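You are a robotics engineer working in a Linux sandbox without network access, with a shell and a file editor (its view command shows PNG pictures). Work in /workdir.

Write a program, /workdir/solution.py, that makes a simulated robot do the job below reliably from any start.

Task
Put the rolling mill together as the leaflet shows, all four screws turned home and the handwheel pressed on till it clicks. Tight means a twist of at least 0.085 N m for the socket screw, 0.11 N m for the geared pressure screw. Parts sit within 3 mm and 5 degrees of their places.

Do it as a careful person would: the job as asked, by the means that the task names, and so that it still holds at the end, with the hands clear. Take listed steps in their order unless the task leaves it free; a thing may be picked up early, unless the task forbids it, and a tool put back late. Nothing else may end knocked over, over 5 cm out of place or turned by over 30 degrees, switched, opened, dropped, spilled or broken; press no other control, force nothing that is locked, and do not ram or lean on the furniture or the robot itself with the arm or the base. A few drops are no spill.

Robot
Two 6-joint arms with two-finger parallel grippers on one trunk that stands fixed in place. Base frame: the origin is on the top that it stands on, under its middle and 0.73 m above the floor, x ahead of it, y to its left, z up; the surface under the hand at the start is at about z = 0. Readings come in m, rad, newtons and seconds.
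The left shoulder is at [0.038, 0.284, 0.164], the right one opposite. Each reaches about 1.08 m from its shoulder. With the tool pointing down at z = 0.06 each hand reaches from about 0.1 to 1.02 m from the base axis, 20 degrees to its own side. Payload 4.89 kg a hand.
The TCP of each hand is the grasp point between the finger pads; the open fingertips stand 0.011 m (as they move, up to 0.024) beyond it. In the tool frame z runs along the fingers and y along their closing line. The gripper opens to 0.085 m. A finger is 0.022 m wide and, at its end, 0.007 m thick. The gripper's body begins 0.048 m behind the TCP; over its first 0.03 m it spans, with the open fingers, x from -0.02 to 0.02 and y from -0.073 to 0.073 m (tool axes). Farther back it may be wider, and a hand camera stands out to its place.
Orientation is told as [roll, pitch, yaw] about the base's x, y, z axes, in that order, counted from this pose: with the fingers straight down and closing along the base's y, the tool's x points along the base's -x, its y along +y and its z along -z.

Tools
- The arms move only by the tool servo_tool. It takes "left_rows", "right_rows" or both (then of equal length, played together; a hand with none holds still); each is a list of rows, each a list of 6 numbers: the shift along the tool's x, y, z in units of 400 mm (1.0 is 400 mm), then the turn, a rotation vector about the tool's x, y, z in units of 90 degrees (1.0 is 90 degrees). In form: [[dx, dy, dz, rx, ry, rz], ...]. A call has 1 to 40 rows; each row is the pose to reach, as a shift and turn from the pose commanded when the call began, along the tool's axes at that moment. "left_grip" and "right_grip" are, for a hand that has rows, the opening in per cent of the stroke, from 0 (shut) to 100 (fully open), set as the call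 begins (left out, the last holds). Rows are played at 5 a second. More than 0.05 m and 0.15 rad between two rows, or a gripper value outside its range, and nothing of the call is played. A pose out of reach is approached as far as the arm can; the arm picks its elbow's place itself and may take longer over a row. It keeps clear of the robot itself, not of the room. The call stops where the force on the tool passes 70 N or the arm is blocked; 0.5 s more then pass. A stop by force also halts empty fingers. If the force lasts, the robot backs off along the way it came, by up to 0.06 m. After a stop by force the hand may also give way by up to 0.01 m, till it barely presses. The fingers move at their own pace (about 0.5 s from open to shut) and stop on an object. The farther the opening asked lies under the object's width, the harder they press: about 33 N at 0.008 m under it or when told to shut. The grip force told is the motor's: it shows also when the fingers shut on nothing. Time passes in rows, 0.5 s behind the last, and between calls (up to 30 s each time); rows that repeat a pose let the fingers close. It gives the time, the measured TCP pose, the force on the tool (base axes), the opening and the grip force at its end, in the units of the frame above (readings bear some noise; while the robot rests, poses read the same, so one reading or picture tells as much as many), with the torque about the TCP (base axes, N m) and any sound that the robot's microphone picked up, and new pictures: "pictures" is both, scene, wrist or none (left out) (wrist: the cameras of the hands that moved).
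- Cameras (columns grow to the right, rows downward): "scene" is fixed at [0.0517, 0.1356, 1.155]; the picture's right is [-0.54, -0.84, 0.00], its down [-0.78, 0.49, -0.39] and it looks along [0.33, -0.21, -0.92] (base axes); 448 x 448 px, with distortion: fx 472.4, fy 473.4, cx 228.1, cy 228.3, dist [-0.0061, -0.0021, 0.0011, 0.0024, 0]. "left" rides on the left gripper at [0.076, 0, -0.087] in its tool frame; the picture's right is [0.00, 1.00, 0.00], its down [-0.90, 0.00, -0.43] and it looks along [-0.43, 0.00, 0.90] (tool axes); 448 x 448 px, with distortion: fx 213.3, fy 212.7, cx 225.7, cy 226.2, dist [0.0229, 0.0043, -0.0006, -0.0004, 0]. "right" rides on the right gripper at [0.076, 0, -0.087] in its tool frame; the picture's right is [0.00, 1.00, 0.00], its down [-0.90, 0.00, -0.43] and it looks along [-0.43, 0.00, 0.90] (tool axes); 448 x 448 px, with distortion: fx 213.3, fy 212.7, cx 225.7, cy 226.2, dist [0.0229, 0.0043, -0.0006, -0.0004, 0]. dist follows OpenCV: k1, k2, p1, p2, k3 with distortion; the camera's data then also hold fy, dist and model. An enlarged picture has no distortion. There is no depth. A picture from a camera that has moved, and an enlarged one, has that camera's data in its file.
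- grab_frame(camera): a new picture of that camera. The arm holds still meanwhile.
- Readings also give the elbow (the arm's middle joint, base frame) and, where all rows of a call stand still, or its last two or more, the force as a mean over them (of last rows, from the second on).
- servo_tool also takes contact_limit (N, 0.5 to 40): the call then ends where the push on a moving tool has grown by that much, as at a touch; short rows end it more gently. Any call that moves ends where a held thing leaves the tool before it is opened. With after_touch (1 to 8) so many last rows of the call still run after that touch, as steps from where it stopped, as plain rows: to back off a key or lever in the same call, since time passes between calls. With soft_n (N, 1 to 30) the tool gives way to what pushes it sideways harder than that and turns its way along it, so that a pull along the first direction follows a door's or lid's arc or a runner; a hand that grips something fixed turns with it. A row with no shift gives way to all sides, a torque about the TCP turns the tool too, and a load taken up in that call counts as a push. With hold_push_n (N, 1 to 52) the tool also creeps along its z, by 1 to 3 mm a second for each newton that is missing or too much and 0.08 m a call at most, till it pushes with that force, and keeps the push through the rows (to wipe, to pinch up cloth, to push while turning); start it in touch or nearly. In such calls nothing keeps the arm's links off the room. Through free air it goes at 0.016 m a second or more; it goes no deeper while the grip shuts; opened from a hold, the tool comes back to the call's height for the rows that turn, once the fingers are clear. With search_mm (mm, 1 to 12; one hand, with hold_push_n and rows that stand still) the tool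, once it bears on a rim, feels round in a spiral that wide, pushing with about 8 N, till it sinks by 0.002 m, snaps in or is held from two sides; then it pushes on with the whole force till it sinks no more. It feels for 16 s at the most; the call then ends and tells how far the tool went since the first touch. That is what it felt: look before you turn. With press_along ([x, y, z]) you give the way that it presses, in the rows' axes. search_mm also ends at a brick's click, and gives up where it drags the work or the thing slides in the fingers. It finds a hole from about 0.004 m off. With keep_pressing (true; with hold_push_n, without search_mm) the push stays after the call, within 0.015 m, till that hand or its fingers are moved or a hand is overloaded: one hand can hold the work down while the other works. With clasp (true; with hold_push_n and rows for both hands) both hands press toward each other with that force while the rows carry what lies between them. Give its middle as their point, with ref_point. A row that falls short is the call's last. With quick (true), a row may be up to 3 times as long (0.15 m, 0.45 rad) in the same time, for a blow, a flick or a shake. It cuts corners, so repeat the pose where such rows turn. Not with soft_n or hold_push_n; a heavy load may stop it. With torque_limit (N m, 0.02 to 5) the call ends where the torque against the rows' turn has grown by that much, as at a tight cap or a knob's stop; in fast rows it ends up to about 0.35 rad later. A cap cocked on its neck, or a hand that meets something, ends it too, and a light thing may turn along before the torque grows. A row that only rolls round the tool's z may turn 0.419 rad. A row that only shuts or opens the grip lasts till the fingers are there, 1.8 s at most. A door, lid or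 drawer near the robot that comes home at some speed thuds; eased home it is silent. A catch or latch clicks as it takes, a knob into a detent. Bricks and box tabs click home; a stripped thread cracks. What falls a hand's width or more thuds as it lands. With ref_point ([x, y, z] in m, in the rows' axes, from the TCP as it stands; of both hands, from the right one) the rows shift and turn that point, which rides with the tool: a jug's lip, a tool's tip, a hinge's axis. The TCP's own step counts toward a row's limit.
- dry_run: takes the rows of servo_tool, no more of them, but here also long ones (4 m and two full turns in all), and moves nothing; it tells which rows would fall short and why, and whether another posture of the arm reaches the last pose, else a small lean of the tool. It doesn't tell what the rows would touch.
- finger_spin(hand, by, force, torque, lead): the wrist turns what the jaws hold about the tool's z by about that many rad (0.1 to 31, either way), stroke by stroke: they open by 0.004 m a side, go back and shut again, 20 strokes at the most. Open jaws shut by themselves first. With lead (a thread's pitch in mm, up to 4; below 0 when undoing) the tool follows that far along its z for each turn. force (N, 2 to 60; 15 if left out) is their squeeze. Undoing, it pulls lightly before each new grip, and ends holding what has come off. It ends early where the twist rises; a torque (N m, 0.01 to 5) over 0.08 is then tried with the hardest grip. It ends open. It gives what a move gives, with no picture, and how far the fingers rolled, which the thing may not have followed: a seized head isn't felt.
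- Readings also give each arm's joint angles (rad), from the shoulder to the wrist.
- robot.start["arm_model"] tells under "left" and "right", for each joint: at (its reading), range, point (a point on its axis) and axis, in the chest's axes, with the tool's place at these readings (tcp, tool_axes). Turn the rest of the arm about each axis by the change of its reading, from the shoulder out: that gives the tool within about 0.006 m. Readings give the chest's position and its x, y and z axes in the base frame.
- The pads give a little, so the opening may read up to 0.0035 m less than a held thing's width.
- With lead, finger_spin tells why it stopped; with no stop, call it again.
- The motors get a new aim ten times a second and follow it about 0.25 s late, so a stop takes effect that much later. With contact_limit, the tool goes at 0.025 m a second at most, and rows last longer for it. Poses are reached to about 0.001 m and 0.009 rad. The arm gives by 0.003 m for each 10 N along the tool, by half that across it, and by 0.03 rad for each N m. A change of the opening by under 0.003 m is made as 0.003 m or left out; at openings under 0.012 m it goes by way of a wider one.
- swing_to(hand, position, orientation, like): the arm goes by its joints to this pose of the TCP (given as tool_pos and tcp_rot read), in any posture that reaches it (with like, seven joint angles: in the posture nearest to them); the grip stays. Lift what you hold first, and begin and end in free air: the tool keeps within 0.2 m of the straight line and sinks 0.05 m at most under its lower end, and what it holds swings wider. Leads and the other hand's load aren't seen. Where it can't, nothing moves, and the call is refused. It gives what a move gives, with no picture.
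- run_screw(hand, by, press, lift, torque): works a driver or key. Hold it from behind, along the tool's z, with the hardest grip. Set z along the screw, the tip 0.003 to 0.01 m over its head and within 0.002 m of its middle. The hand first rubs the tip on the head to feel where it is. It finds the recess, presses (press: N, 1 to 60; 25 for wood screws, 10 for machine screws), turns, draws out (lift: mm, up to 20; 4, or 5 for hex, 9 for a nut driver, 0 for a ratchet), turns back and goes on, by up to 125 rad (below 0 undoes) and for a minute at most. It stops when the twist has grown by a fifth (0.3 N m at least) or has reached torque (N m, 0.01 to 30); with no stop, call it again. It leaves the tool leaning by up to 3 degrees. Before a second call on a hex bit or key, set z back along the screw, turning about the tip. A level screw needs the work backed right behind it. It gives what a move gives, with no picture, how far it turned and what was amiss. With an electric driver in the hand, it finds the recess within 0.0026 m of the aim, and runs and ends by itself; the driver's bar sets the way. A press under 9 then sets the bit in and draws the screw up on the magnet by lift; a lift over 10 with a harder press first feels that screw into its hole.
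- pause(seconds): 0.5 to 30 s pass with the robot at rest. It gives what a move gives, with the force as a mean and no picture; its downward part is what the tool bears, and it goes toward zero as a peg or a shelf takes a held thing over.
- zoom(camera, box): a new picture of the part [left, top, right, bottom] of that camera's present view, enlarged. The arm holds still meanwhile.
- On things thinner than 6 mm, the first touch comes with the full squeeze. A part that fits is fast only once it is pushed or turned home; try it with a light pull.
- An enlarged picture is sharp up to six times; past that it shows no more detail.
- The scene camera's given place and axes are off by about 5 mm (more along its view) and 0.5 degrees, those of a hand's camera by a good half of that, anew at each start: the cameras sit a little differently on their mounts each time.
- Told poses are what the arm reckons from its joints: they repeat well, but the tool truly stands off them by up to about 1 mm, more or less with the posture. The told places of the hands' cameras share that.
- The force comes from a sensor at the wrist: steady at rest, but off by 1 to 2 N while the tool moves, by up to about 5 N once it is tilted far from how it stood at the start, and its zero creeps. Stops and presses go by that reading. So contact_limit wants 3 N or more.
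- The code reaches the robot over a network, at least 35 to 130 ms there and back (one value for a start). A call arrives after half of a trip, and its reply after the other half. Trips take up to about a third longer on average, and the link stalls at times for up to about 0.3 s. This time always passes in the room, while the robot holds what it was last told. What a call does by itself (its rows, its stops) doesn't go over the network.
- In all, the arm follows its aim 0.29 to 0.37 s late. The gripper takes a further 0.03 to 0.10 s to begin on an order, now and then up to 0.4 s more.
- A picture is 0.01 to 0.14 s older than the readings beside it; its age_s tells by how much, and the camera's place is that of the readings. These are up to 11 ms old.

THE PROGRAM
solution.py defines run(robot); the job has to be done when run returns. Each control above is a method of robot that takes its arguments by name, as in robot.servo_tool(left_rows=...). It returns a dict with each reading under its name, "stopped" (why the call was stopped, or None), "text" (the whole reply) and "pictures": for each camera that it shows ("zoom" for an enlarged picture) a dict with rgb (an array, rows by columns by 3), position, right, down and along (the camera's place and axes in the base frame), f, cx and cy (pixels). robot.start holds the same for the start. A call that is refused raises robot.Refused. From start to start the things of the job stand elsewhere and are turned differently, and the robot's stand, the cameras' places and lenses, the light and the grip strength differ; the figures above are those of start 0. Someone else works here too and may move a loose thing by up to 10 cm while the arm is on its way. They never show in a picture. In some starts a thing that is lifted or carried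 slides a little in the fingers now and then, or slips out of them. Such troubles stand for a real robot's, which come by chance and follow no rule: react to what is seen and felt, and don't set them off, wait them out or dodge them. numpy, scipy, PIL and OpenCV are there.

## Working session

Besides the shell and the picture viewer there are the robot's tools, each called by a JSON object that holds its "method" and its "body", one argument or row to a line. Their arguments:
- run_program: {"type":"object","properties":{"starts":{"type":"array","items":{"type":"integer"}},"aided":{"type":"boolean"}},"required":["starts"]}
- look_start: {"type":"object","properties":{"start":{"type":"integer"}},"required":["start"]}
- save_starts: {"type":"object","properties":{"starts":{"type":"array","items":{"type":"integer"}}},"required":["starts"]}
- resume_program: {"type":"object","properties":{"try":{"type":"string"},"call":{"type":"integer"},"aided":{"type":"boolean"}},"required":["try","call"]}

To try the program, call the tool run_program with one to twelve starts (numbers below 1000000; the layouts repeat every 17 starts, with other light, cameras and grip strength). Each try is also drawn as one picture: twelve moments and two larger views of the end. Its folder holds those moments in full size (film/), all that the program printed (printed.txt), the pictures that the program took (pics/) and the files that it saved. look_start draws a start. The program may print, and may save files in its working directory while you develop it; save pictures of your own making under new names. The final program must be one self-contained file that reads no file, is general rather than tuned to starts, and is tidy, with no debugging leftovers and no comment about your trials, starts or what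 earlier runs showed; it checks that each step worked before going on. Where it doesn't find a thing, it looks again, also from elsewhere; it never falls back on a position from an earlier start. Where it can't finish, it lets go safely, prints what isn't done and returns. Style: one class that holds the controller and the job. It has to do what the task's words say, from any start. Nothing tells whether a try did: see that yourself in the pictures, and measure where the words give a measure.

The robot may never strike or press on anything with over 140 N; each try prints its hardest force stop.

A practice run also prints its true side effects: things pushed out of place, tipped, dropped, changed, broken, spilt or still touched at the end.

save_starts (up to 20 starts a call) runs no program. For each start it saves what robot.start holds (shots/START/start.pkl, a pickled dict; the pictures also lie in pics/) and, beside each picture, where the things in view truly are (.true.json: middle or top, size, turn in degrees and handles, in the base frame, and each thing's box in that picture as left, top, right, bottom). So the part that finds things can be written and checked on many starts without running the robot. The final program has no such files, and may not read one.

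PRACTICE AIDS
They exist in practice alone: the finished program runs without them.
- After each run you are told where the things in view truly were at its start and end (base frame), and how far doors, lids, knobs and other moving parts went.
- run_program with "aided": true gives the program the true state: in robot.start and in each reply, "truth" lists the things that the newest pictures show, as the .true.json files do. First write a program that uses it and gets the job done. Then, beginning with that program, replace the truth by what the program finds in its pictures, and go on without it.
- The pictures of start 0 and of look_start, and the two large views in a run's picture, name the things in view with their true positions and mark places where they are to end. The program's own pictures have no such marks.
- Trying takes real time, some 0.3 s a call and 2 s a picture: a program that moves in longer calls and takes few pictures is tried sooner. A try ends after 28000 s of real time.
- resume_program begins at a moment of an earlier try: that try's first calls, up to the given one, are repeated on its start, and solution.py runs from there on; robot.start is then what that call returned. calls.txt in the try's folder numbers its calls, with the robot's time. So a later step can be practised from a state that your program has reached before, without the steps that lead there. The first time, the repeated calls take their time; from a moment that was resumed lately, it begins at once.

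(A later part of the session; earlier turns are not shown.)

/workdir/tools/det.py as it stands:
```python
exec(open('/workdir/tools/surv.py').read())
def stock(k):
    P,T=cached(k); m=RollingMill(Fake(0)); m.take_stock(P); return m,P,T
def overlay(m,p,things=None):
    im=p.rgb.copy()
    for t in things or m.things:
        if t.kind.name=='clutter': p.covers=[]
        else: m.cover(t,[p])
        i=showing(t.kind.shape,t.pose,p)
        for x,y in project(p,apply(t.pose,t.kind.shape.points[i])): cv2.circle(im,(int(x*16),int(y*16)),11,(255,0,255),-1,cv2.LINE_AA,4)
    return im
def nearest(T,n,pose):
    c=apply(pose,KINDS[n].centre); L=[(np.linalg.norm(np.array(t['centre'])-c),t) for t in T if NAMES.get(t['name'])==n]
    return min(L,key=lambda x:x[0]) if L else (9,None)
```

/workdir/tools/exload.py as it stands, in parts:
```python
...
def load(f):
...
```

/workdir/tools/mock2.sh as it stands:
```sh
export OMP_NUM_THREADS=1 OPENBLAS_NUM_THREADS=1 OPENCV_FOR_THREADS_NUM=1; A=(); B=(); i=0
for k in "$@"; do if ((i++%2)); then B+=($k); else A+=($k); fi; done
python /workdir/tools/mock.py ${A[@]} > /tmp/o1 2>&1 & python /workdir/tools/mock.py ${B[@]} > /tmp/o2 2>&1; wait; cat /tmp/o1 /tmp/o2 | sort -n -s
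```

```bash
cd /workdir && cat src/65_survey.py src/62_close.py
```

```text
    # ------------------------------------------------------------ finding things

    def overview(self, x, y):
        """A picture of the table from high above this point, or None if the hand can't get there."""
        hand = HANDS[int(y < 0)]
        if not self.travel(hand, upright(x, y, 0.45)):
            return None
        if self.width(hand) < 80:
            self.fingers(hand, 85)
        tiles = [self.enlarge(hand, column, row, 70) for row in (70, 194) for column in (90, 224, 358)]
        for tile, arm in itertools.product(tiles, HANDS):
            tile.own += upper_arm(arm, self.tool(arm))
        return from_above(tiles)

    def add(self, part_kind, pose, state, source=None):
        self.things.append(Record(kind=part_kind, pose=pose, state=state, source=source, seat=None, hand=None))
        return self.things[-1]

    def named(self, name, *states):
        return [t for t in self.things if t.kind.name == name and (not states or t.state in states)]

    def support(self, point):
        """The height of what a loose part lies on at this point."""
        for thing in self.named("board") + self.named("rest"):
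            if within(thing.kind.solids[0], apply(inv(thing.pose), [point])[:, :2]):
                return self.table + 6 * MM
        return self.table

    def prepare(self, pics):
        """Sorts the overviews' pixels by material and notes which can show something that stands on the table."""
        shade = table_shade(pics)
        for pic in pics:
            sort_tones(pic, shade)
        for hand, camera in self.cameras.items():
            camera.shade = table_shade([pic for pic in pics if pic.hand == hand] or pics)
        if not self.things:
            self.bare = on_plan(pics, lambda pic: pic.looks["table"])
            self.outline = table_outline(self.bare)
            self.wall = np.sort(self.outline[:, 0])[2] - 0.004
        for pic in pics:
            above_table = silhouette([([prism(self.outline / MM, 0, 60, "air")], np.eye(4))], pic)
            pic.region = cv2.dilate(above_table, np.ones((25, 25), np.uint8))

    def find(self, part_kind, pics, count, rests, support, hints=()):
        """Where the pictures show things of this kind that aren't known yet, the surest first."""
        for pic in pics:
            weigh_evidence(part_kind, pic, [t for t in self.things if t.state != "lost"])
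        hints = [(1.0, pose, min(pics, key=lambda p: norm(p.pose[:3, 3] - pose[:3, 3]))) for pose in hints]
        hints += [(score, pose, pic) for pic in pics for score, pose in sightings(part_kind, pic, support, rests)]
        tried, rated, found = [], [], []
        for _, pose, source in sorted(hints, key=lambda hint: -hint[0]):
            if len(tried) < 8 * count and all(difference(part_kind, pose, other) > 0.025 for other in tried):
                tried.append(pose)
                rated.append(self.rate(Record(kind=part_kind, pose=pose, source=source), pics))
        for thing in sorted(rated, key=lambda t: -t.score):
            if all(norm(middle(thing) - middle(other)) > 0.7 * part_kind.radius for other in found):
                found.append(thing)
        return found

    def rate(self, thing, pics):
        """Fits a sighted thing to its picture and scores how well the nearest pictures bear it out."""
        def shows(pic):
            column, row = project(pic, middle(thing)).astype(int)
            return 0 <= row < len(pic.free) and 0 <= column < len(pic.free[0]) and pic.free[row, column] \
                and not any(hidden(solids, apply(inv(pose), [middle(thing)]), apply(inv(pose), pic.pose[:3, 3]))[0]
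                            for solids, pose in pic.covers)

        self.cover(thing, pics)
        views = sorted((p for p in pics if p is thing.source or shows(p)), key=lambda p: norm(p.pose[:3, 3] - middle(thing)))
        shape, scores = thing.kind.shape, []
        thing.pose = fit(shape, thing.pose, [thing.source], [0.003, 0.003, 0, 0, 0, 0.1], (5, 3))
        for pic in views[:3]:
            outline, there = stencil_match(thing.kind, thing.pose, pic, 2 + int(8 * pic.scale))
            there = fit(shape, there, [pic], [0.002, 0.002, 0, 0, 0, 0.02], (4, 3))
            scores += [outline, agreement(shape, there, [pic])]
        thing.score = np.sum(scores) / (len(scores) + 0.5)
        return thing

    def enter(self, name, pics, count, least, state="loose", support=None, hints=()):
        """Adds those things of a kind to the known ones that the pictures show surely enough."""
        part_kind = KINDS[name]
        found = self.find(part_kind, pics, count, part_kind.rests[:part_kind.usual], support or self.support, hints)
        return [self.add(part_kind, t.pose, state, t.source) for t in found[:count] if t.score > least]

    def take_stock(self, pics, least):
        """Finds the table, the things on it and the parts of the mill in the overviews."""
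        self.things = []
        self.prepare(pics)
        no_paper = np.maximum(self.bare, on_plan(pics, lambda pic: pic.looks["wood"]))
        for pose in leaflet_places(on_plan(pics, lambda pic: 1) * (1 - 2 * no_paper)):
            sheet = self.add(KINDS["leaflet"], pose, "fixed")
            sheet.pose = self.match(sheet, pics, [0.005, 0.005, 0, 0, 0, 0.03], (8, 4))[0]
        for name in ("frame", "board", "rest"):
            self.enter(name, pics, 1, least - 0.08, "fixed")
        rollers = self.enter("short roller", pics, 2, least, support=lambda point: self.table + 13 * MM)
        if len(rollers) == 2:
            min(rollers, key=lambda t: emptiness(pics, apply(t.pose, -77 * MM * Y))).kind = KINDS["long roller"]
        for name in ("bridge", "guard"):
            self.enter(name, pics, 1, least)
        self.note_clutter(pics)
        in_holder = [board.pose @ at(0, 0, 53) @ s for board in self.named("board") for s in spins("z", 2)]
        self.enter("wheel", pics, 1, least - 0.12, hints=in_holder)
        for name in ("geared screw", "bearing", "saddle", "tee", "block", "socket screw"):
            self.enter(name, pics, NEEDED[name], least)

    def note_clutter(self, pics):
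        known = [(t.kind.solids, t.pose) for t in self.things]
        in_view = on_plan(pics, lambda pic: 1 - silhouette(known, pic))
        on_table = cv2.fillConvexPoly(np.zeros_like(in_view), np.int32((self.outline - PLAN_CORNER) / CELL), 1.0)
        for pose, size in clutter_places(in_view * on_table * (1 - self.bare)):
            if distances(self.scenery(), pose[None, :3, 3]).min() > 0.05:
                self.add(clutter(*size), pose, "fixed")

    def survey(self):
        """Looks the table over, and once more from other places if something is missing."""
        pics = []
        for places, least in zip(OVERVIEWS, (0.41, 0.3)):
            pics += filter(None, (self.overview(x, y) for x, y in places))
            self.take_stock(pics, least)
            if self.named("frame") and self.named("board") and all(len(self.named(n)) == c for n, c in NEEDED.items()):
                break
        if not self.named("frame"):
            raise RuntimeError("the mill's frame is not to be seen")
        self.frame = self.named("frame")[0]
        for name, count in NEEDED.items():
            for _ in range(count - len(self.named(name))):
                self.add(KINDS[name], self.frame.pose, "lost")

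    def search_table(self, part, pics, ruled_out):
        """Goes to see where the overviews may show the part; tells whether it is at one of these places."""
        self.prepare(pics)
        for guess in self.find(part.kind, pics, 2, part.kind.rests, self.support, [part.pose])[:3]:
            if guess.score > 0.2 and all(norm(middle(guess) - place) > 0.012 for place in ruled_out):
                ruled_out.append(middle(guess))
                part.pose, part.source = guess.pose, guess.source
                with contextlib.suppress(RuntimeError):
                    if self.inspect(part):
                        return True
        return False

    def search_mill(self, part):
        """Looks for the part on the mill and close by it, however it may lie; tells whether it is there."""
        centre, pics = apply(self.frame.pose, [0, 0.01, 0.06]), []
        hand, radius = self.hand_for(centre), part.kind.radius
        self.use(hand)
        for yaw, tilt in ((-1.6, 0.45), (0.0, 0.45), (1.6, 0.45), (2.6, 0.1)):
            if self.travel(hand, viewpoint(centre, 0.3, yaw, tilt)):
                pics.append(self.snap(hand, centre, 0.13))
        places = lattice(part.kind, centre + 0.03 * Z, [0.1, 0.13, 0.09], 0.004)
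        world, thinnest = self.scenery(part), np.ptp(part.kind.bulk.points, axis=0).min() / 2
        room = np.minimum(np.concatenate([distances(world, some).min(0) for some in np.array_split(places, 100)]), places[:, 2])
        places, guesses = places[(room > 0.6 * thinnest) & (room < 0.8 * radius)], []
        self.note_clues(hand, part, pics, centre)
        for pair in zip(pics, pics[1:]):
            guesses += likely_poses(part.kind, pair, any_turns(part.kind)[::3], places)
        fits = self.try_guesses(part, pics, guesses, 12)
        if part.seat is not None:
            fits.append(self.laid_on(part, shift(*self.way_in(part.kind) * part.kind.proud * MM) @ self.frame.pose @ part.seat, pics))
        for _, part.pose in best_apart(part.kind, [(f.merit, f.pose) for f in fits if f.score > 0.25], 2, 0.04):
            if self.inspect(part):
                return True
        return False

    def search(self, part):
        """Looks for a part that is no longer where it was: near there and on the mill first, then all over the table."""
        last, pics, ruled_out = part.pose, [], []
        x, y = np.clip(middle(part)[0] + 0.04, 0.27, 0.5), middle(part)[1]
        rounds = [[(x, y - 0.1), (x, y + 0.1)], *OVERVIEWS]
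        rounds.insert(int(norm((middle(part) - middle(self.frame))[:2]) > 0.09), None)
        for places in rounds:
            pics += filter(None, (self.overview(*place) for place in places or ()))
            if self.search_table(part, pics, ruled_out) if places and pics else self.search_mill(part):
                part.state = "loose"
                return
            part.pose = last
        raise RuntimeError(f"the {part.kind.name} is not to be found")

    # ------------------------------------------------------------ looking closely at a loose part

    def in_sight(self, part, tool):
        """The share of the part that a hand's camera would see from this pose of the tool."""
        eye = Record(pose=shift(*apply(tool, CAMERA)), own=[])
        self.cover(part, [eye])
        points = apply(part.pose, part.kind.bulk.points[::len(part.kind.bulk.points) // 40 + 1]) + 0.002 * Z
        covered = [hidden(solids, apply(inv(pose), points), apply(inv(pose), eye.pose[:3, 3])) for solids, pose in eye.covers]
        return 1 - np.any(covered, axis=0).mean()

    def close_up(self, hand, part):
        """A close picture of a part; where the things next to it stand is measured from the same place."""
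        near = [t for t in self.things if t is not part and t is not self.frame and t.state in ("loose", "fixed") and t.kind.tones
                and distances(t.kind.bulk, apply(inv(t.pose), [middle(part)])).min() < part.kind.radius + 0.05]
        wide = [self.snap(hand, middle(part), 0.16)] if near and part.state != "mounted" else []
        for other in sorted(near, key=lambda t: -t.kind.radius) if wide else ():
            pose, score = self.match(other, wide, [0.005, 0.005, 0, 0, 0, 0.05], (12, 6, 3))
            if score > other.kind.fair:
                other.pose, other.source = pose, None
        return self.portrait(hand, part, 0.015)

    def side_view(self, hand, part, others):
        """A close picture of the part from another side than from the other poses of the tool."""
        def direction(tool):
            ray = apply(tool, CAMERA) - middle(part)
            return ray / norm(ray)

        near, options = joints(hand, others[-1] if others else self.tool(hand)), []
        for distance, yaw, tilt in itertools.product((0.2, 0.27, 0.35), np.arange(12) * PI / 6, (0.0, 0.3, 0.6, 0.85)):
            view = viewpoint(middle(part), distance + part.kind.radius / 2, yaw, tilt)
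            q = joints(hand, view, 0.1)
            if q is not None:
                parallax = min([norm(direction(view) - direction(other)) for other in others] + [0.45])
                options.append((0.3 * norm(q - near) + 8 * (distance - parallax) + 5 * (1 - self.in_sight(part, view)), view))
        world = self.scenery()
        for _, view in sorted(options, key=lambda o: o[0]):
            if self.clearance(world, hand, view, self.width(hand)) > 0.015 and self.travel(hand, view):
                return self.close_up(hand, part)
        raise RuntimeError(f"no close view of the {part.kind.name}")

    def look_round(self, hand, part, pics, planned=()):
        """Adds side views to the pictures till two, with the planned poses of the tool, show the part unhidden."""
        for _ in range(3):
            tools = [pic.own[0][1] for pic in pics] + list(planned)
            if sum(self.in_sight(part, tool) > 0.7 for tool in tools) < 2 and len(tools) < 5:
                pics.append(self.side_view(hand, part, tools))

    def laid_on(self, part, pose, pics):
        """The part fitted to close pictures near this pose and laid in a rest if it nearly is, with how well that fits."""
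        part.pose = pose
        part.pose, score = self.match(part, pics, [0.005, 0.005, 0.003, 0.1, 0.1, 0.15], (24, 12, 6, 3), starts=phases(part.kind))
        flat = settled(part.kind, part.pose, self.support(middle(part)))
        if flat is not None:
            part.pose = flat
            part.pose, score = self.match(part, pics, [0.002, 0.002, 0.001, 0, 0, 0.03], (6, 3))
        got, total = borne_out(part.kind.shape, part.pose, pics)
        taken = any(norm(middle(twin) - middle(part)) < 0.5 * part.kind.radius
                    for twin in self.named(part.kind.name, "loose", "mounted") if twin is not part)
        sunk = distances(gather([(self.frame.kind.bulk, self.frame.pose)]), middle(part)[None]).min() < -3 * MM \
            or apply(part.pose, part.kind.bulk.points)[:, 2].min() < self.table - 3 * MM
        possible = not (taken or sunk)
        return Record(pose=part.pose, score=score * possible, merit=got * possible * (1 if flat is None else 1.05) - 0.25 * total)

    def try_guesses(self, part, pics, guesses, count):
        """Fits from the likeliest of the guessed poses, the best first."""
        fits = [self.laid_on(part, sharpened(part.kind, pics, pose)[1], pics) for _, pose in best_apart(part.kind, guesses, count, 0.03)]
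        return sorted(fits, key=lambda f: -f.merit)

    def note_clues(self, hand, part, pics, centre):
        self.cover(part, pics)
        near = [t for t in self.things if t is not part and t.state != "lost" and t.kind.tones
                and norm(middle(t) - centre) < t.kind.radius + part.kind.radius + 0.1]
        for pic in pics:
            clues(part.kind, pic, centre, self.cameras[hand].shade, near)

    def examine(self, hand, part, pics):
        """Fits a loose part to close pictures in every way that it may lie; tells whether they show it there."""
        part_kind, supposed, centre = part.kind, part.pose, middle(part)
        self.note_clues(hand, part, pics, centre)
        guesses = likely_poses(part_kind, pics, [(spin @ supposed)[:3, :3] for spin in spins("z", 2)],
                               lattice(part_kind, centre, [0.016, 0.016, 0.002]))
        for rest in part_kind.rests:
            place = [*centre[:2], self.support(centre) + apply(rest, part_kind.centre)[2]]
            guesses += likely_poses(part_kind, pics, resting_turns(part_kind, rest), lattice(part_kind, place, [0.016, 0.016, 0]))
        fits = [self.laid_on(part, supposed, pics), *self.try_guesses(part, pics, guesses, 4)]
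        if max(f.score for f in fits) < SURE:
            places = lattice(part_kind, centre, [0.016, 0.016, 0.012])
            fits += self.try_guesses(part, pics, likely_poses(part_kind, pics, any_turns(part_kind), places), 5)
        best = max(fits, key=lambda f: f.merit)
        for pose in (best.pose @ flip for flip in part_kind.flips):
            if all(difference(part_kind, pose, f.pose) > 0.002 for f in fits):
                fits.append(self.laid_on(part, pose, pics))
        best = max(fits, key=lambda f: f.merit)
        if best.score < part_kind.fair:
            part.pose = supposed
            return False
        flat = settled(part_kind, best.pose, self.support(apply(best.pose, part_kind.centre)))
        part.pose = best.pose if flat is None else flat
        if self.in_sight(part, pics[-1].own[0][1]) > 0.8:
            part.pose = self.match(part, pics[-1:], [0.002, 0.002, 0, 0, 0, 0.03], (6, 3))[0]
        part.source = None
        return True

    def use(self, hand):
        """Goes by this hand's camera from now on."""
        if self.cameras[hand].frame is None:
            self.calibrate(hand)
        self.set_frame(self.cameras[hand].frame)

    def inspect(self, part):
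        """Looks at where a part may be from two sides; tells whether it is there."""
        hand, pics = self.hand_for(middle(part)), []
        self.use(hand)
        self.look_round(hand, part, pics)
        return self.examine(hand, part, pics)

    def hand_for(self, point):
        """The hand that is best placed to look at a point."""
        return min(HANDS, key=lambda hand: -point[1] * MIRROR[hand][1, 1] + 0.3 * (self.cameras[hand].frame is None))
```

```bash
cd /workdir && (time bash tools/mock2.sh 12 13 14 15) 2>&1 | tail -30
```

```text
12 54s t820 bea:r bea:l*l*r lon:r sad:r sad:l*l sho:l blo:l blo:l*l gua:l bri:l soc:l soc:l*l gea:l gea:l tee:l*l whe:r
13 59s t753 bea:l bea:l*l lon:l sad:l sad:l*l*l sho:l blo:l blo:l gua:l bri:l*l soc:l soc:r*r gea:r gea:l tee:r whe:r
14 47s t738 bea:r bea:r*r lon:r sad:r sad:r sho:r blo:r blo:r gua:r bri:r soc:r soc:r*r gea:l gea:r*l tee:r whe:r
15 82s t874 bea:l bea:l*l*l lon:l sad:l sad:<the fingers find no hold on the saddle>[703, 247, 18] sho:l blo:l blo:l*l*l gua:l bri:r*l soc:r soc:l*r gea:r gea:l tee:r whe:r

real	2m22.871s
user	4m0.740s
sys	0m1.434s
```

```bash
cd /workdir && cat tools/mock.py && cat tools/why.py && ls shots | head -30 && ls runs | tail -20
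```

```text
_n=__name__; __name__='x'; exec(open('/workdir/tools/plantest.py').read())
import traceback
class Kin(Fake):
    def __init__(s,k):
        super().__init__(k); s.pose={h:PARKING[h][0] for h in HANDS}; s.w={h:85.0 for h in HANDS}; s.thing=0; s.t=0; s.strokes=0
    def reply(s,stopped=None):
        r=dict(stopped=stopped,text='',t=s.t)
        for h in HANDS:
            r[h+'_tool_pos']=s.pose[h][:3,3]; r[h+'_tcp_rot']=Rotation.from_matrix((s.pose[h]@DOWN)[:3,:3]).as_euler('xyz'); r[h+'_width']=s.w[h]*MM; r[h+'_ft_force']=[0,0,0]; r[h+'_torque']=[0,0,0]; q=joints(h,s.pose[h]); r[h+'_joint angles']=np.insert(q,2,0)
        return r
    def servo_tool(s,**kw):
        stop=None
        for h in HANDS:
            if h+'_rows' in kw:
                R=np.array([[0]*6]+kw[h+'_rows'])*ROW_UNITS; assert len(R)<=41; s.t+=0.2*len(R)+0.5
                for a,b in zip(R,R[1:]):
                    d=untwist(inv(twist(a))@twist(b)); assert norm(d[:3])<0.0501 and (norm(d[3:])<0.1501 or (norm(d[:5])<1e-4 and abs(d[5])<0.419)),d
                s.pose[h]=s.pose[h]@twist(R[-1])
                if h+'_grip' in kw: s.w[h]=kw[h+'_grip']*0.85 or s.thing
        if 'torque_limit' in kw:
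            s.strokes+=1; stop='torque' if s.strokes>2 else None
        return s.reply(stop)
    def zoom(s,camera,box):
        P=s.pose[camera]@s.mount[camera]
        return dict(pictures=dict(zoom=dict(rgb=np.zeros((448,448,3),np.uint8),position=P[:3,3],right=P[:3,0],down=P[:3,1],along=P[:3,2],f=500.,cx=224.,cy=224.)))
class M(Dev):
    def match(s,thing,pics,*a,**k): s.cover(thing,pics); return thing.pose,0.7
    def examine(s,*a): return True
    def tighten(s,*a): return True
    def press_wheel(s,w): s.clicked=True; return super().press_wheel(w)
    def calibrate(s,hand): s.cameras[hand].frame=s.frame.pose
    def grip(s,part,c): s.robot._r.thing=c.grasp.width; s.tags+=c.hand[0]+'*'*bool(c.put); return super().grip(part,c)
    def drive(s,part): s.robot._r.thing=part.kind.thread.width; s.robot._r.strokes=0; return super().drive(part)
    def report(s,e): s.tags+=f'<{e}>'; raise KeyError
for k in map(int,sys.argv[1:]):
    m0,T=scene(k); os.makedirs(f'/tmp/off/{k}',exist_ok=True); os.chdir(f'/tmp/off/{k}'); r=Kin(k); m=M(r); r.mount={h:m.cameras[h].mount for h in HANDS}
    m.readings.update(r.reply()); m.aims=dict(r.pose); out=[]; t0=time.time()
    for a in('things','frame','wall','bare','outline'): setattr(m,a,getattr(m0,a))
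    for name,seat in LEAFLET_ORDER:
        m.tags=''; m.log('STEP',name)
        try: m.step(name,seat)
        except KeyError:
            p=m.held.part if m.held else (m.named(name,'loose') or [None])[0]; m.held=None
            if p: m.tags+=str((middle(p)*1000).round().astype(int).tolist()); p.state,p.seat='mounted',seat; m.set_frame(m.frame.pose)
        out.append(name[:3]+':'+m.tags)
    m.withdraw(); print(k,'%.0fs'%(time.time()-t0),'t%.0f'%r.t,' '.join(out),flush=True)
__name__='x'; exec(open('/workdir/tools/plantest.py').read())
import collections
def limit(m,part,hand,tool,w):
    q=joints(hand,tool,0.04)
    if q is None: return -1,'ik'
    sp=posture(hand,q)[1]; mv=gather([(gripper(round(w)),tool)]); R=[(m.wall-sp[:,0].max()-ARM_RADIUS,'arm-wall'),(sp[:,2].min()-ARM_RADIUS,'arm-table'),(m.wall-mv.points[:,0].max(),'wall'),(mv.points[:,2].min()+.001,'table')]
    for n,b in [('trunk',TRUNK)]+[(t.kind.name,gather([(t.kind.bulk,t.pose)])) for t in m.things if t is not part]:
        R+=[(distances(b,sp).min()-ARM_RADIUS,'arm-'+n),(gap(mv,b,0.01),n)]
    return min(R)
for a in sys.argv[1:]:
    k,n,x,y=a.split(':'); m,T=scene(int(k)); part=min((t for t in m.things if t.kind.name.startswith(n)),key=lambda t:norm(middle(t)[:2]*1000-[float(x),float(y)]))
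    for name,seat in LEAFLET_ORDER:
        if name==part.kind.name: 
            o=[t for t in m.named(name,'loose') if t is not part]
            if o: o[0].state,o[0].seat='mounted',seat
            break
        p=m.named(name,'loose')[0]; p.state,p.seat='mounted',seat
    m.set_frame(m.frame.pose); R=[]; pose=levelled(part.kind,part.pose)
    for h in HANDS:
        for g in part.kind.grasps:
            for s in part.kind.symmetries:
                tool=pose@s@g.pose
                if tool[2,2]<-0.3 and joints(h,tool,0.1) is not None and apply(tool, gripper(g.width).points)[:, 2].min() > 0.9 * MM:
                    if len(R)>1500: break
                    r=min(limit(m,part,h,tool@shift(z=-d),g.width+7) for d in (0,0.04,0.1)); R.append((round(r[0]*1000,1),r[1],h[0],tool[:3,2].round(2).tolist(),g.width))
    print(a,len(R),'yaw %.0f'%np.degrees(heading(part.pose)),collections.Counter(r[1] for r in R).most_common(4)); 
    for r in sorted(R,reverse=True)[:3]: print('   ',r)
0
1
10
11
12
13
14
15
16
2
3
4
5
6
7
8
9
031_start17
031_start19
031_start25
031_start27
032_start13
032_start17
032_start18
032_start19
032_start21
032_start23
032_start25
032_start27
033_start35
033_start37
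033_start38
033_start40
034_start39
034_start41
034_start43
034_start45
```

```bash
cd /workdir && cat src/50_control.py
```

```text
# ---------------------------------------------------------------- the controller and the job

OTHER = dict(zip(HANDS, reversed(HANDS)))
PARKING = {hand: [upright(x, y * side, 0.45) for x, y in ((0.38, 0.6), (0.22, 0.8), (-0.05, 0.78))]
           for hand, side in zip(HANDS, (1, -1))}
PARKED = {hand: [limbs(hand, joints(hand, place)) for place in PARKING[hand]] for hand in HANDS}
OVERVIEWS = ([(0.5, -0.62), (0.28, -0.85), (0.33, -0.38), (0.25, -0.08), (0.5, -0.15), (0.5, 0.2), (0.3, 0.22)],
             [(0.42, 0.35), (0.25, 0.05), (0.55, 0.05), (0.4, -0.25), (0.55, -0.38), (0.3, -0.62), (0.48, -0.85)])
STAND_OFF = 0.1
SURE = 0.45
DABS = 1.4 * MM * np.array(sorted(itertools.product(range(-2, 3), range(-1, 2)), key=lambda d: np.hypot(d[0], 1.8 * d[1])))[:11]


class RollingMill:
    """Finds the parts of the rolling mill and puts it together. A step that goes wrong raises RuntimeError."""

    def __init__(self, robot):
        self.robot = robot
        self.readings = dict(robot.start)
        self.cameras = {}
        for hand in HANDS:
            pic = picture(robot.start["pictures"][hand])
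            self.cameras[hand] = Record(mount=inv(self.tool(hand)) @ pic.told, f=pic.f, centre=pic.centre,
                                        error=np.eye(4), frame=None, shade=None)
        self.aims = {hand: self.tool(hand) for hand in HANDS}
        self.things = []
        self.frame = self.bare = self.outline = None
        self.table, self.wall = 0.0, np.inf
        self.held, self.clicked = None, False
        self.barred = {hand: [] for hand in HANDS}

    # ------------------------------------------------------------ moving

    def call(self, control, **arguments):
        reply = getattr(self.robot, control)(**arguments)
        self.readings.update(reply)
        self.clicked |= any(sound in str(reply.get("heard")) for sound in ("click", "snap"))
        return reply

    def tool(self, hand):
        pose = shift(*self.readings[hand + "_tool_pos"])
        pose[:3, :3] = Rotation.from_euler("xyz", self.readings[hand + "_tcp_rot"]).as_matrix()
        return pose @ DOWN

    def angles(self, hand):
        return np.delete(self.readings[hand + "_joint angles"], 2)

    def width(self, hand):
        return self.readings[hand + "_width"] / MM

    def rows(self, hand, poses):
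        back, rows = inv(self.aims[hand]), [np.zeros(6)]
        for pose in poses:
            row = untwist(back @ pose)
            other_way = row[3:] * (1 - 2 * PI / max(norm(row[3:]), 1e-9))
            row[3:] = min(row[3:], other_way, key=lambda r: norm(r - rows[-1][3:]) + 9 * (norm(row[3:]) < 1e-6) * norm(r))
            rows.append(row)
        return {hand + "_rows": (np.array(rows[1:]) / ROW_UNITS).tolist()}

    def play(self, hand, poses, **options):
        """Goes through the poses; tells whether it got through without a stop."""
        for first in range(0, len(poses), 18):
            batch = poses[first:first + 18]
            stopped = self.call("servo_tool", **self.rows(hand, batch), **options)["stopped"]
            aim, tool = batch[-1], self.tool(hand)
            if stopped:
                aim = min(spaced([self.aims[hand]] + batch, 0.0005, 0.005), key=lambda p: apart(p, tool))
            # The arm reaches its aim only to within its resolution, which is not worth correcting for.
            error = untwist(inv(aim) @ tool)
            self.aims[hand] = aim @ twist(error - 0.75 * error.clip(-RESOLUTION, RESOLUTION))
            self.check_hold(hand)
            if stopped or ("hold_push_n" not in options and (norm(error[:3]) > 0.005 or norm(error[3:]) > 0.02)):
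                return False
        return True

    def check_hold(self, hand):
        if self.held and self.held.hand == hand:
            part, before, self.held.width = self.held.part, self.held.width, self.width(hand)
            part.pose = self.tool(hand) @ self.held.grip
            if self.held.width < 2.5:
                part.state, self.held = "lost", None
                raise RuntimeError(f"the {part.kind.name} slipped out")
            if self.held.width < before - 5 and not self.held.taken.put:
                raise RuntimeError(f"the {part.kind.name} has turned in the fingers")

    def fingers(self, hand, width):
        self.call("servo_tool", **{hand + "_rows": [[0.0] * 6], hand + "_grip": float(np.clip(width / 0.85, 0, 100))})

    def glide(self, hand, goal, limit=None, stride=0.02):
        """A straight move, which ends at a push of limit newtons; tells whether it got there."""
        options = {"contact_limit": limit} if limit else {}
        return self.play(hand, spaced([self.aims[hand], goal], stride, 0.12), **options)

    def scenery(self, *left_out):
        left_out += (self.held.part,) if self.held else ()
        return gather([(TRUNK, np.eye(4))] + [(t.kind.bulk, t.pose) for t in self.things
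                                              if t.state != "lost" and not any(t is o for o in left_out)])

    def clearance(self, world, hand, tool, width, load=(), enough=0.03, other_arm=None):
        """How far the arm, the gripper and its load keep from the things around; below zero if out of reach."""
        q = joints(hand, tool, 0.04)
        if q is None:
            return -1.0
        balls = limbs(hand, q)
        spine = balls.spine
        arm = min(distances(world, spine).min(), spine[:, 2].min(), self.wall - spine[:, 0].max()) - ARM_RADIUS
        arm = min(arm, max(between(balls, other) for other in other_arm or PARKED[OTHER[hand]]) - 0.025)
        hand_alone = apply(tool, gripper(round(width)).points)
        if hand_alone[:, 2].min() < self.table - MM:
            return -1.0
        arm = min(arm, 3 * own_room(hand, balls, hand_alone[::3]), 3 * (distances(TRUNK, balls.centres[4:15], slice(3)).min() - 0.035))
        moving = gather([(gripper(round(width)), tool)] + [(bulk, tool @ grip) for bulk, grip in load])
        return min(arm, self.wall - moving.points[:, 0].max(), gap(moving, world, enough))

    def shortfall(self, hand, path):
        """Why the arm itself could not follow the path, or None."""
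        poses = spaced([self.aims[hand]] + path, 0.1, 0.35)
        return self.robot.dry_run(**self.rows(hand, poses[:40])).get(f"{hand} hand would fall short")

    def route(self, hand, goal, then=()):
        """Legs of a way to the goal over everything on the table, or None."""
        start, world, width = self.aims[hand], self.scenery(), self.width(hand)
        load = [(self.held.part.kind.bulk, self.held.grip)] if self.held and self.held.hand == hand else []
        outline = gather([(gripper(round(width)), np.eye(4))] + load).points
        other_arm = limbs(OTHER[hand], self.angles(OTHER[hand]))

        def room(pose):
            return self.clearance(world, hand, pose, width, load, other_arm=[other_arm])

        def clear(leg, most):
            need = max(min(most, room(leg[0]), room(leg[-1])) - 2 * MM, min(room(start), 0.0) - MM)
            return all(room(pose) > need for pose in spaced(leg, 0.02, 0.2))

        def exits(pose, height):
            """Clear ways up to the height: straight, slanting, or back along the fingers first."""
            outward = (pose[:3, 3] - apply(MIRROR[hand], SHOULDER)) * [1, 1, 0]
            ways = [(0, 0, 0), (0, 0.1, 0), (0.06, 0, 0), (0, 0.18, 0), (0, -0.1, 0), (0, 0, 0.2)]
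            for back, out, ahead in ways if height else ways[:1]:
                first = pose @ shift(z=-back)
                rise = max(0.0, height - apply(first, outline)[:, 2].min())
                top = shift(*out * outward / norm(outward) + [ahead, 0, rise]) @ first
                if room(top) > (0.012 if 0 < height < 0.29 else -0.005) and clear([pose, first, top], 0.006):
                    yield [[pose, first], [first, top]]

        hub = upright(0.45, 0.3 * MIRROR[hand][1, 1], 0.42)
        heights = ([0.0] * int(apart(start, goal) < 0.15) + [0.14, 0.21]) * bool(self.things) + [0.29]
        for choice, via, height in itertools.product(range(3), ([], [hub]), heights if room(goal) > 0 else []):
            up, down = (list(itertools.islice(exits(pose, height), choice + 1)) for pose in (start, goal))
            if not up or not down or max(len(up), len(down)) <= choice:
                continue
            stops = [up[-1][-1][-1], *via, down[-1][-1][-1]]
            across = [sweep(hand, a, b) for a, b in zip(stops, stops[1:])]
            if all(across) and all(clear(leg, 0.02) for leg in across):
                legs = up[-1] + across + [leg[::-1] for leg in down[-1][::-1]]
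                legs = [leg for leg in legs if apart(leg[0], leg[-1]) > 1e-5] or [[start, goal]]
                trouble = self.shortfall(hand, [pose for leg in legs for pose in leg] + list(then))
                if not trouble:
                    return legs
                if "no clear posture" in trouble:
                    break
        return None

    def travel(self, hand, goal, then=()):
        """Takes the hand to the goal through free air, if there is a way, and the poses in then can follow."""
        if not any(goal is place for place in PARKING[hand]):
            self.make_way(hand, [goal, *then])
        for _ in range(3):
            legs = self.route(hand, goal, then)
            if legs is None:
                return False
            if self.play(hand, [p for leg in legs for p in spaced(leg, 0.044, 0.13) + [leg[-1]]][:-1]):
                return True
            if self.readings["stopped"]:
                raise RuntimeError(f"the {hand} arm was stopped on its way")
        return apart(self.tool(hand), goal) < 0.015

    def make_way(self, hand, poses):
        """Parks the other arm where it leaves this one room for the poses."""
        other = OTHER[hand]
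        needed = [limbs(hand, q) for q in [self.angles(hand)] + [joints(hand, pose) for pose in poses] if q is not None]
        merits = [min([between(balls, parked) for balls in needed] + [0.06]) - 0.01 * apart(self.tool(other), place)
                  for place, parked in zip(PARKING[other], PARKED[other])]
        place = PARKING[other][np.argmax(merits)]
        if apart(self.tool(other), place) > 0.03 and not self.travel(other, place):
            self.travel(hand, PARKING[hand][0])
            self.travel(other, place)
```

```bash
cd /workdir && cat tools/plantest.py && export OMP_NUM_THREADS=1 && time python tools/why.py 15:sad:703:247; ls shots/15 shots/15/pics; python - <<'E'
import json,glob
for f in sorted(glob.glob('/workdir/shots/15/pics/*.true.json')):
    d=json.load(open(f)); 
    L=d if isinstance(d,list) else d.get('things',d)
    print(f,len(L))
    for t in L:
        if 'left' in f or 'scene' in f: print('  ',t['name'],t.get('middle',t.get('top')),t.get('turn'))
E
```

```text
exec(open('/workdir/tools/det.py').read())
def scene(k):
    L,wall,bare,outline=pickle.load(open(f'/tmp/st{k}.pkl','rb')); T=pickle.load(open(f'/tmp/sv{k}.pkl','rb'))[1]
    m=RollingMill(Fake(k)); m.wall,m.bare,m.outline=wall+0.006,bare,outline
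    for n,p,st in L:
        if isinstance(n,tuple): m.add(clutter(*n),p,st); continue
        if n in NEEDED and nearest(T,n,p)[0]>0.02: continue
        m.add(KINDS[n],p,st)
    for t in T:
        n=NAMES.get(t['name'])
        if n in NEEDED and all(norm(middle(o)-t['centre'])>0.02 for o in m.named(n)):
            m.add(KINDS[n],shift(*t['centre'])@turn('z',np.radians(t['yaw']+90))@shift(*-KINDS[n].centre),'loose')
    m.frame=m.named('frame')[0]
    for h in HANDS: m.aims[h]=PARKING[h][0]
    m.cameras['right'].frame=m.frame.pose
    return m,T
if __name__=='__main__':
  for k in map(int,sys.argv[1:]):
    m,T=scene(k); out=[]; t0=time.time()
    for name,seat in LEAFLET_ORDER:
        plans=[(m.plan(p,seat),p) for p in m.named(name,'loose')]
        c,part=min(plans,key=lambda p:p[0].cost if p[0] else 99); tag=''
        if c is None:
            c=m.detour(part,seat); tag='*'
        out.append(name[:3]+tag+(f'{c.hand[0]}{c.cost:.1f}' if c else f' NONE{(middle(part)*1000).round().astype(int).tolist()}'))
        if c: m.cameras[c.hand].frame=m.frame.pose
        part.state,part.seat='mounted',seat; m.set_frame(m.frame.pose)
    print(k,'%.0fs'%(time.time()-t0),' '.join(out),flush=True)
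15:sad:703:247 452 yaw 143 [('leaflet', 126), ('wall', 114), ('arm-wall', 108), ('arm-leaflet', 68)]
    (np.float64(-4.1), 'wall', 'l', [0.15, 0.21, -0.97], 34)
    (np.float64(-4.1), 'wall', 'l', [0.15, 0.21, -0.97], 34)
    (np.float64(-4.3), 'leaflet', 'l', [0.21, -0.15, -0.97], 31)
shots/15:
pics
start.pkl

shots/15/pics:
000_left.json
000_left.png
000_left.true.json
000_right.json
000_right.png
000_right.true.json
000_scene.json
000_scene.png
000_scene.true.json
/workdir/shots/15/pics/000_left.true.json 16
   bronze bearing None None
   bronze bearing None None
   white nylon saddle None None
   white nylon saddle None None
   black pressure block None None
   black pressure block None None
   long roller None None
   short roller None None
   red gear guard None None
   blue bridge None None
   geared tee handle None None
   socket screw None None
   socket screw None None
   geared pressure screw None None
   geared pressure screw None None
   black handwheel None None
/workdir/shots/15/pics/000_right.true.json 16
/workdir/shots/15/pics/000_scene.true.json 16
   bronze bearing None None
   bronze bearing None None
   white nylon saddle None None
   white nylon saddle None None
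   black pressure block None None
   black pressure block None None
   long roller None None
   short roller None None
   red gear guard None None
   blue bridge None None
   geared tee handle None None
   socket screw None None
   socket screw None None
   geared pressure screw None None
   geared pressure screw None None
   black handwheel None None
real	0m4.904s
user	0m4.755s
sys	0m0.131s
```

{"method": "look_start", "body": {
  "start": 15
}}

```text
t: 0.0
left_tool_pos: [0.5426, 0.1434, 0.3406]
left_tcp_rot: [0.0, 0.0, 0.0]
left_ft_force: [0.0, 0.0, 0.0]
left_torque: [0.0, 0.0, 0.0]
left_width: 0.0851
left_grasp_force: 0.0
left_joint angles: [0.278, 0.112, 0.0, 1.468, 1.581, 1.571, 0.278]
left_elbow: [0.104, 0.4, 0.5861]
right_tool_pos: [0.5007, -0.3407, 0.3917]
right_tcp_rot: [0.0, 0.0, 0.0]
right_ft_force: [0.0, 0.0, 0.0]
right_torque: [0.0, 0.0, 0.0]
right_width: 0.0851
right_grasp_force: 0.1
right_joint angles: [-0.126, -0.145, 0.0, 1.59, 1.445, 1.571, -0.126]
right_elbow: [0.0001, -0.4051, 0.5852]
chest position: [-0.0001, -0.0, 0.1641]
chest axes: [[1.0, 0.0, 0.0], [0.0, 1.0, 0.0], [0.0, 0.0, 1.0]]
pictures: runs/035_start15/pics/000_scene.png, runs/035_start15/pics/000_right.png, runs/035_start15/pics/000_left.png
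```

```bash
cd /workdir && python - <<'E'
import pickle,numpy as np
np.set_printoptions(precision=3,suppress=True)
L,wall,bare,outline=pickle.load(open('/tmp/st15.pkl','rb'))
print(wall,outline)
for n,p,st in L: print(n,p[:3,3],round(np.degrees(np.arctan2(p[1,0],p[0,0]))),st)
T=pickle.load(open('/tmp/sv15.pkl','rb'))[1]
for t in T: print(t['name'],t.get('centre'),t.get('yaw'),t.get('size'))
E
```

```text
0.736999921798706 [[ 0.057  0.882]
 [ 0.057 -0.495]
 [ 0.747 -0.495]
 [ 0.747  0.882]]
leaflet [ 0.549 -0.088  0.   ] 0 fixed
leaflet [0.516 0.55  0.   ] 0 fixed
frame [ 0.381 -0.074  0.   ] 0 fixed
board [ 0.479 -0.277  0.   ] 0 fixed
rest [0.241 0.165 0.   ] -2 fixed
short roller [0.279 0.166 0.032] -2 loose
long roller [0.206 0.166 0.032] -1 loose
bridge [ 0.205 -0.413  0.   ] -6 loose
guard [ 0.559  0.241 -0.   ] 176 loose
(np.float64(174.00000000000003), np.float64(246.0)) [0.33  0.654 0.   ] 90 fixed
(np.float64(96.0), np.float64(105.0)) [0.29  0.489 0.   ] 90 fixed
(np.float64(105.0), np.float64(111.0)) [0.301 0.35  0.   ] 90 fixed
wheel [ 0.483 -0.275  0.053] 0 loose
geared screw [ 0.123 -0.132  0.   ] -6 loose
geared screw [ 0.493 -0.143  0.   ] 2 loose
bearing [0.397 0.218 0.018] -88 loose
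bearing [0.519 0.17  0.   ] 12 loose
saddle [ 0.462  0.058 -0.   ] 7 loose
saddle [ 0.703  0.247 -0.   ] 143 loose
tee [ 0.326 -0.452  0.006] 68 loose
block [0.223 0.006 0.   ] 123 loose
block [0.671 0.174 0.   ] 147 loose
socket screw [ 0.273 -0.052  0.003] 175 loose
socket screw [ 0.307 -0.198  0.009] 148 loose
bronze bearing [0.403, 0.217, 0.009] 1.0 [0.031, 0.034, 0.018]
bronze bearing [0.525, 0.168, 0.009] 102.0 [0.031, 0.034, 0.018]
white nylon saddle [0.702, 0.24, 0.019] -127.0 [0.031, 0.034, 0.037]
white nylon saddle [0.46, 0.052, 0.019] -83.0 [0.031, 0.034, 0.037]
black pressure block [0.675, 0.171, 0.009] 145.0 [0.031, 0.034, 0.018]
black pressure block [0.219, 0.0, 0.009] 33.0 [0.031, 0.034, 0.018]
long roller [0.212, 0.159, 0.031] 178.0 [0.036, 0.036, 0.164]
short roller [0.284, 0.168, 0.031] 178.0 [0.036, 0.036, 0.143]
red gear guard [0.557, 0.236, 0.059] 86.0 [0.026, 0.054, 0.118]
blue bridge [0.202, -0.42, 0.02] 84.0 [0.112, 0.072, 0.04]
geared tee handle [0.323, -0.458, 0.027] -27.0 [0.07, 0.045, 0.042]
socket screw [0.314, -0.213, 0.01] 83.0 [0.01, 0.01, 0.026]
socket screw [0.283, -0.06, 0.004] -121.0 [0.01, 0.01, 0.026]
geared pressure screw [0.493, -0.148, 0.021] 140.0 [0.045, 0.045, 0.042]
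geared pressure screw [0.13, -0.132, 0.021] 79.0 [0.045, 0.045, 0.042]
black handwheel [0.481, -0.28, 0.053] 0.0 [0.094, 0.094, 0.02]
```

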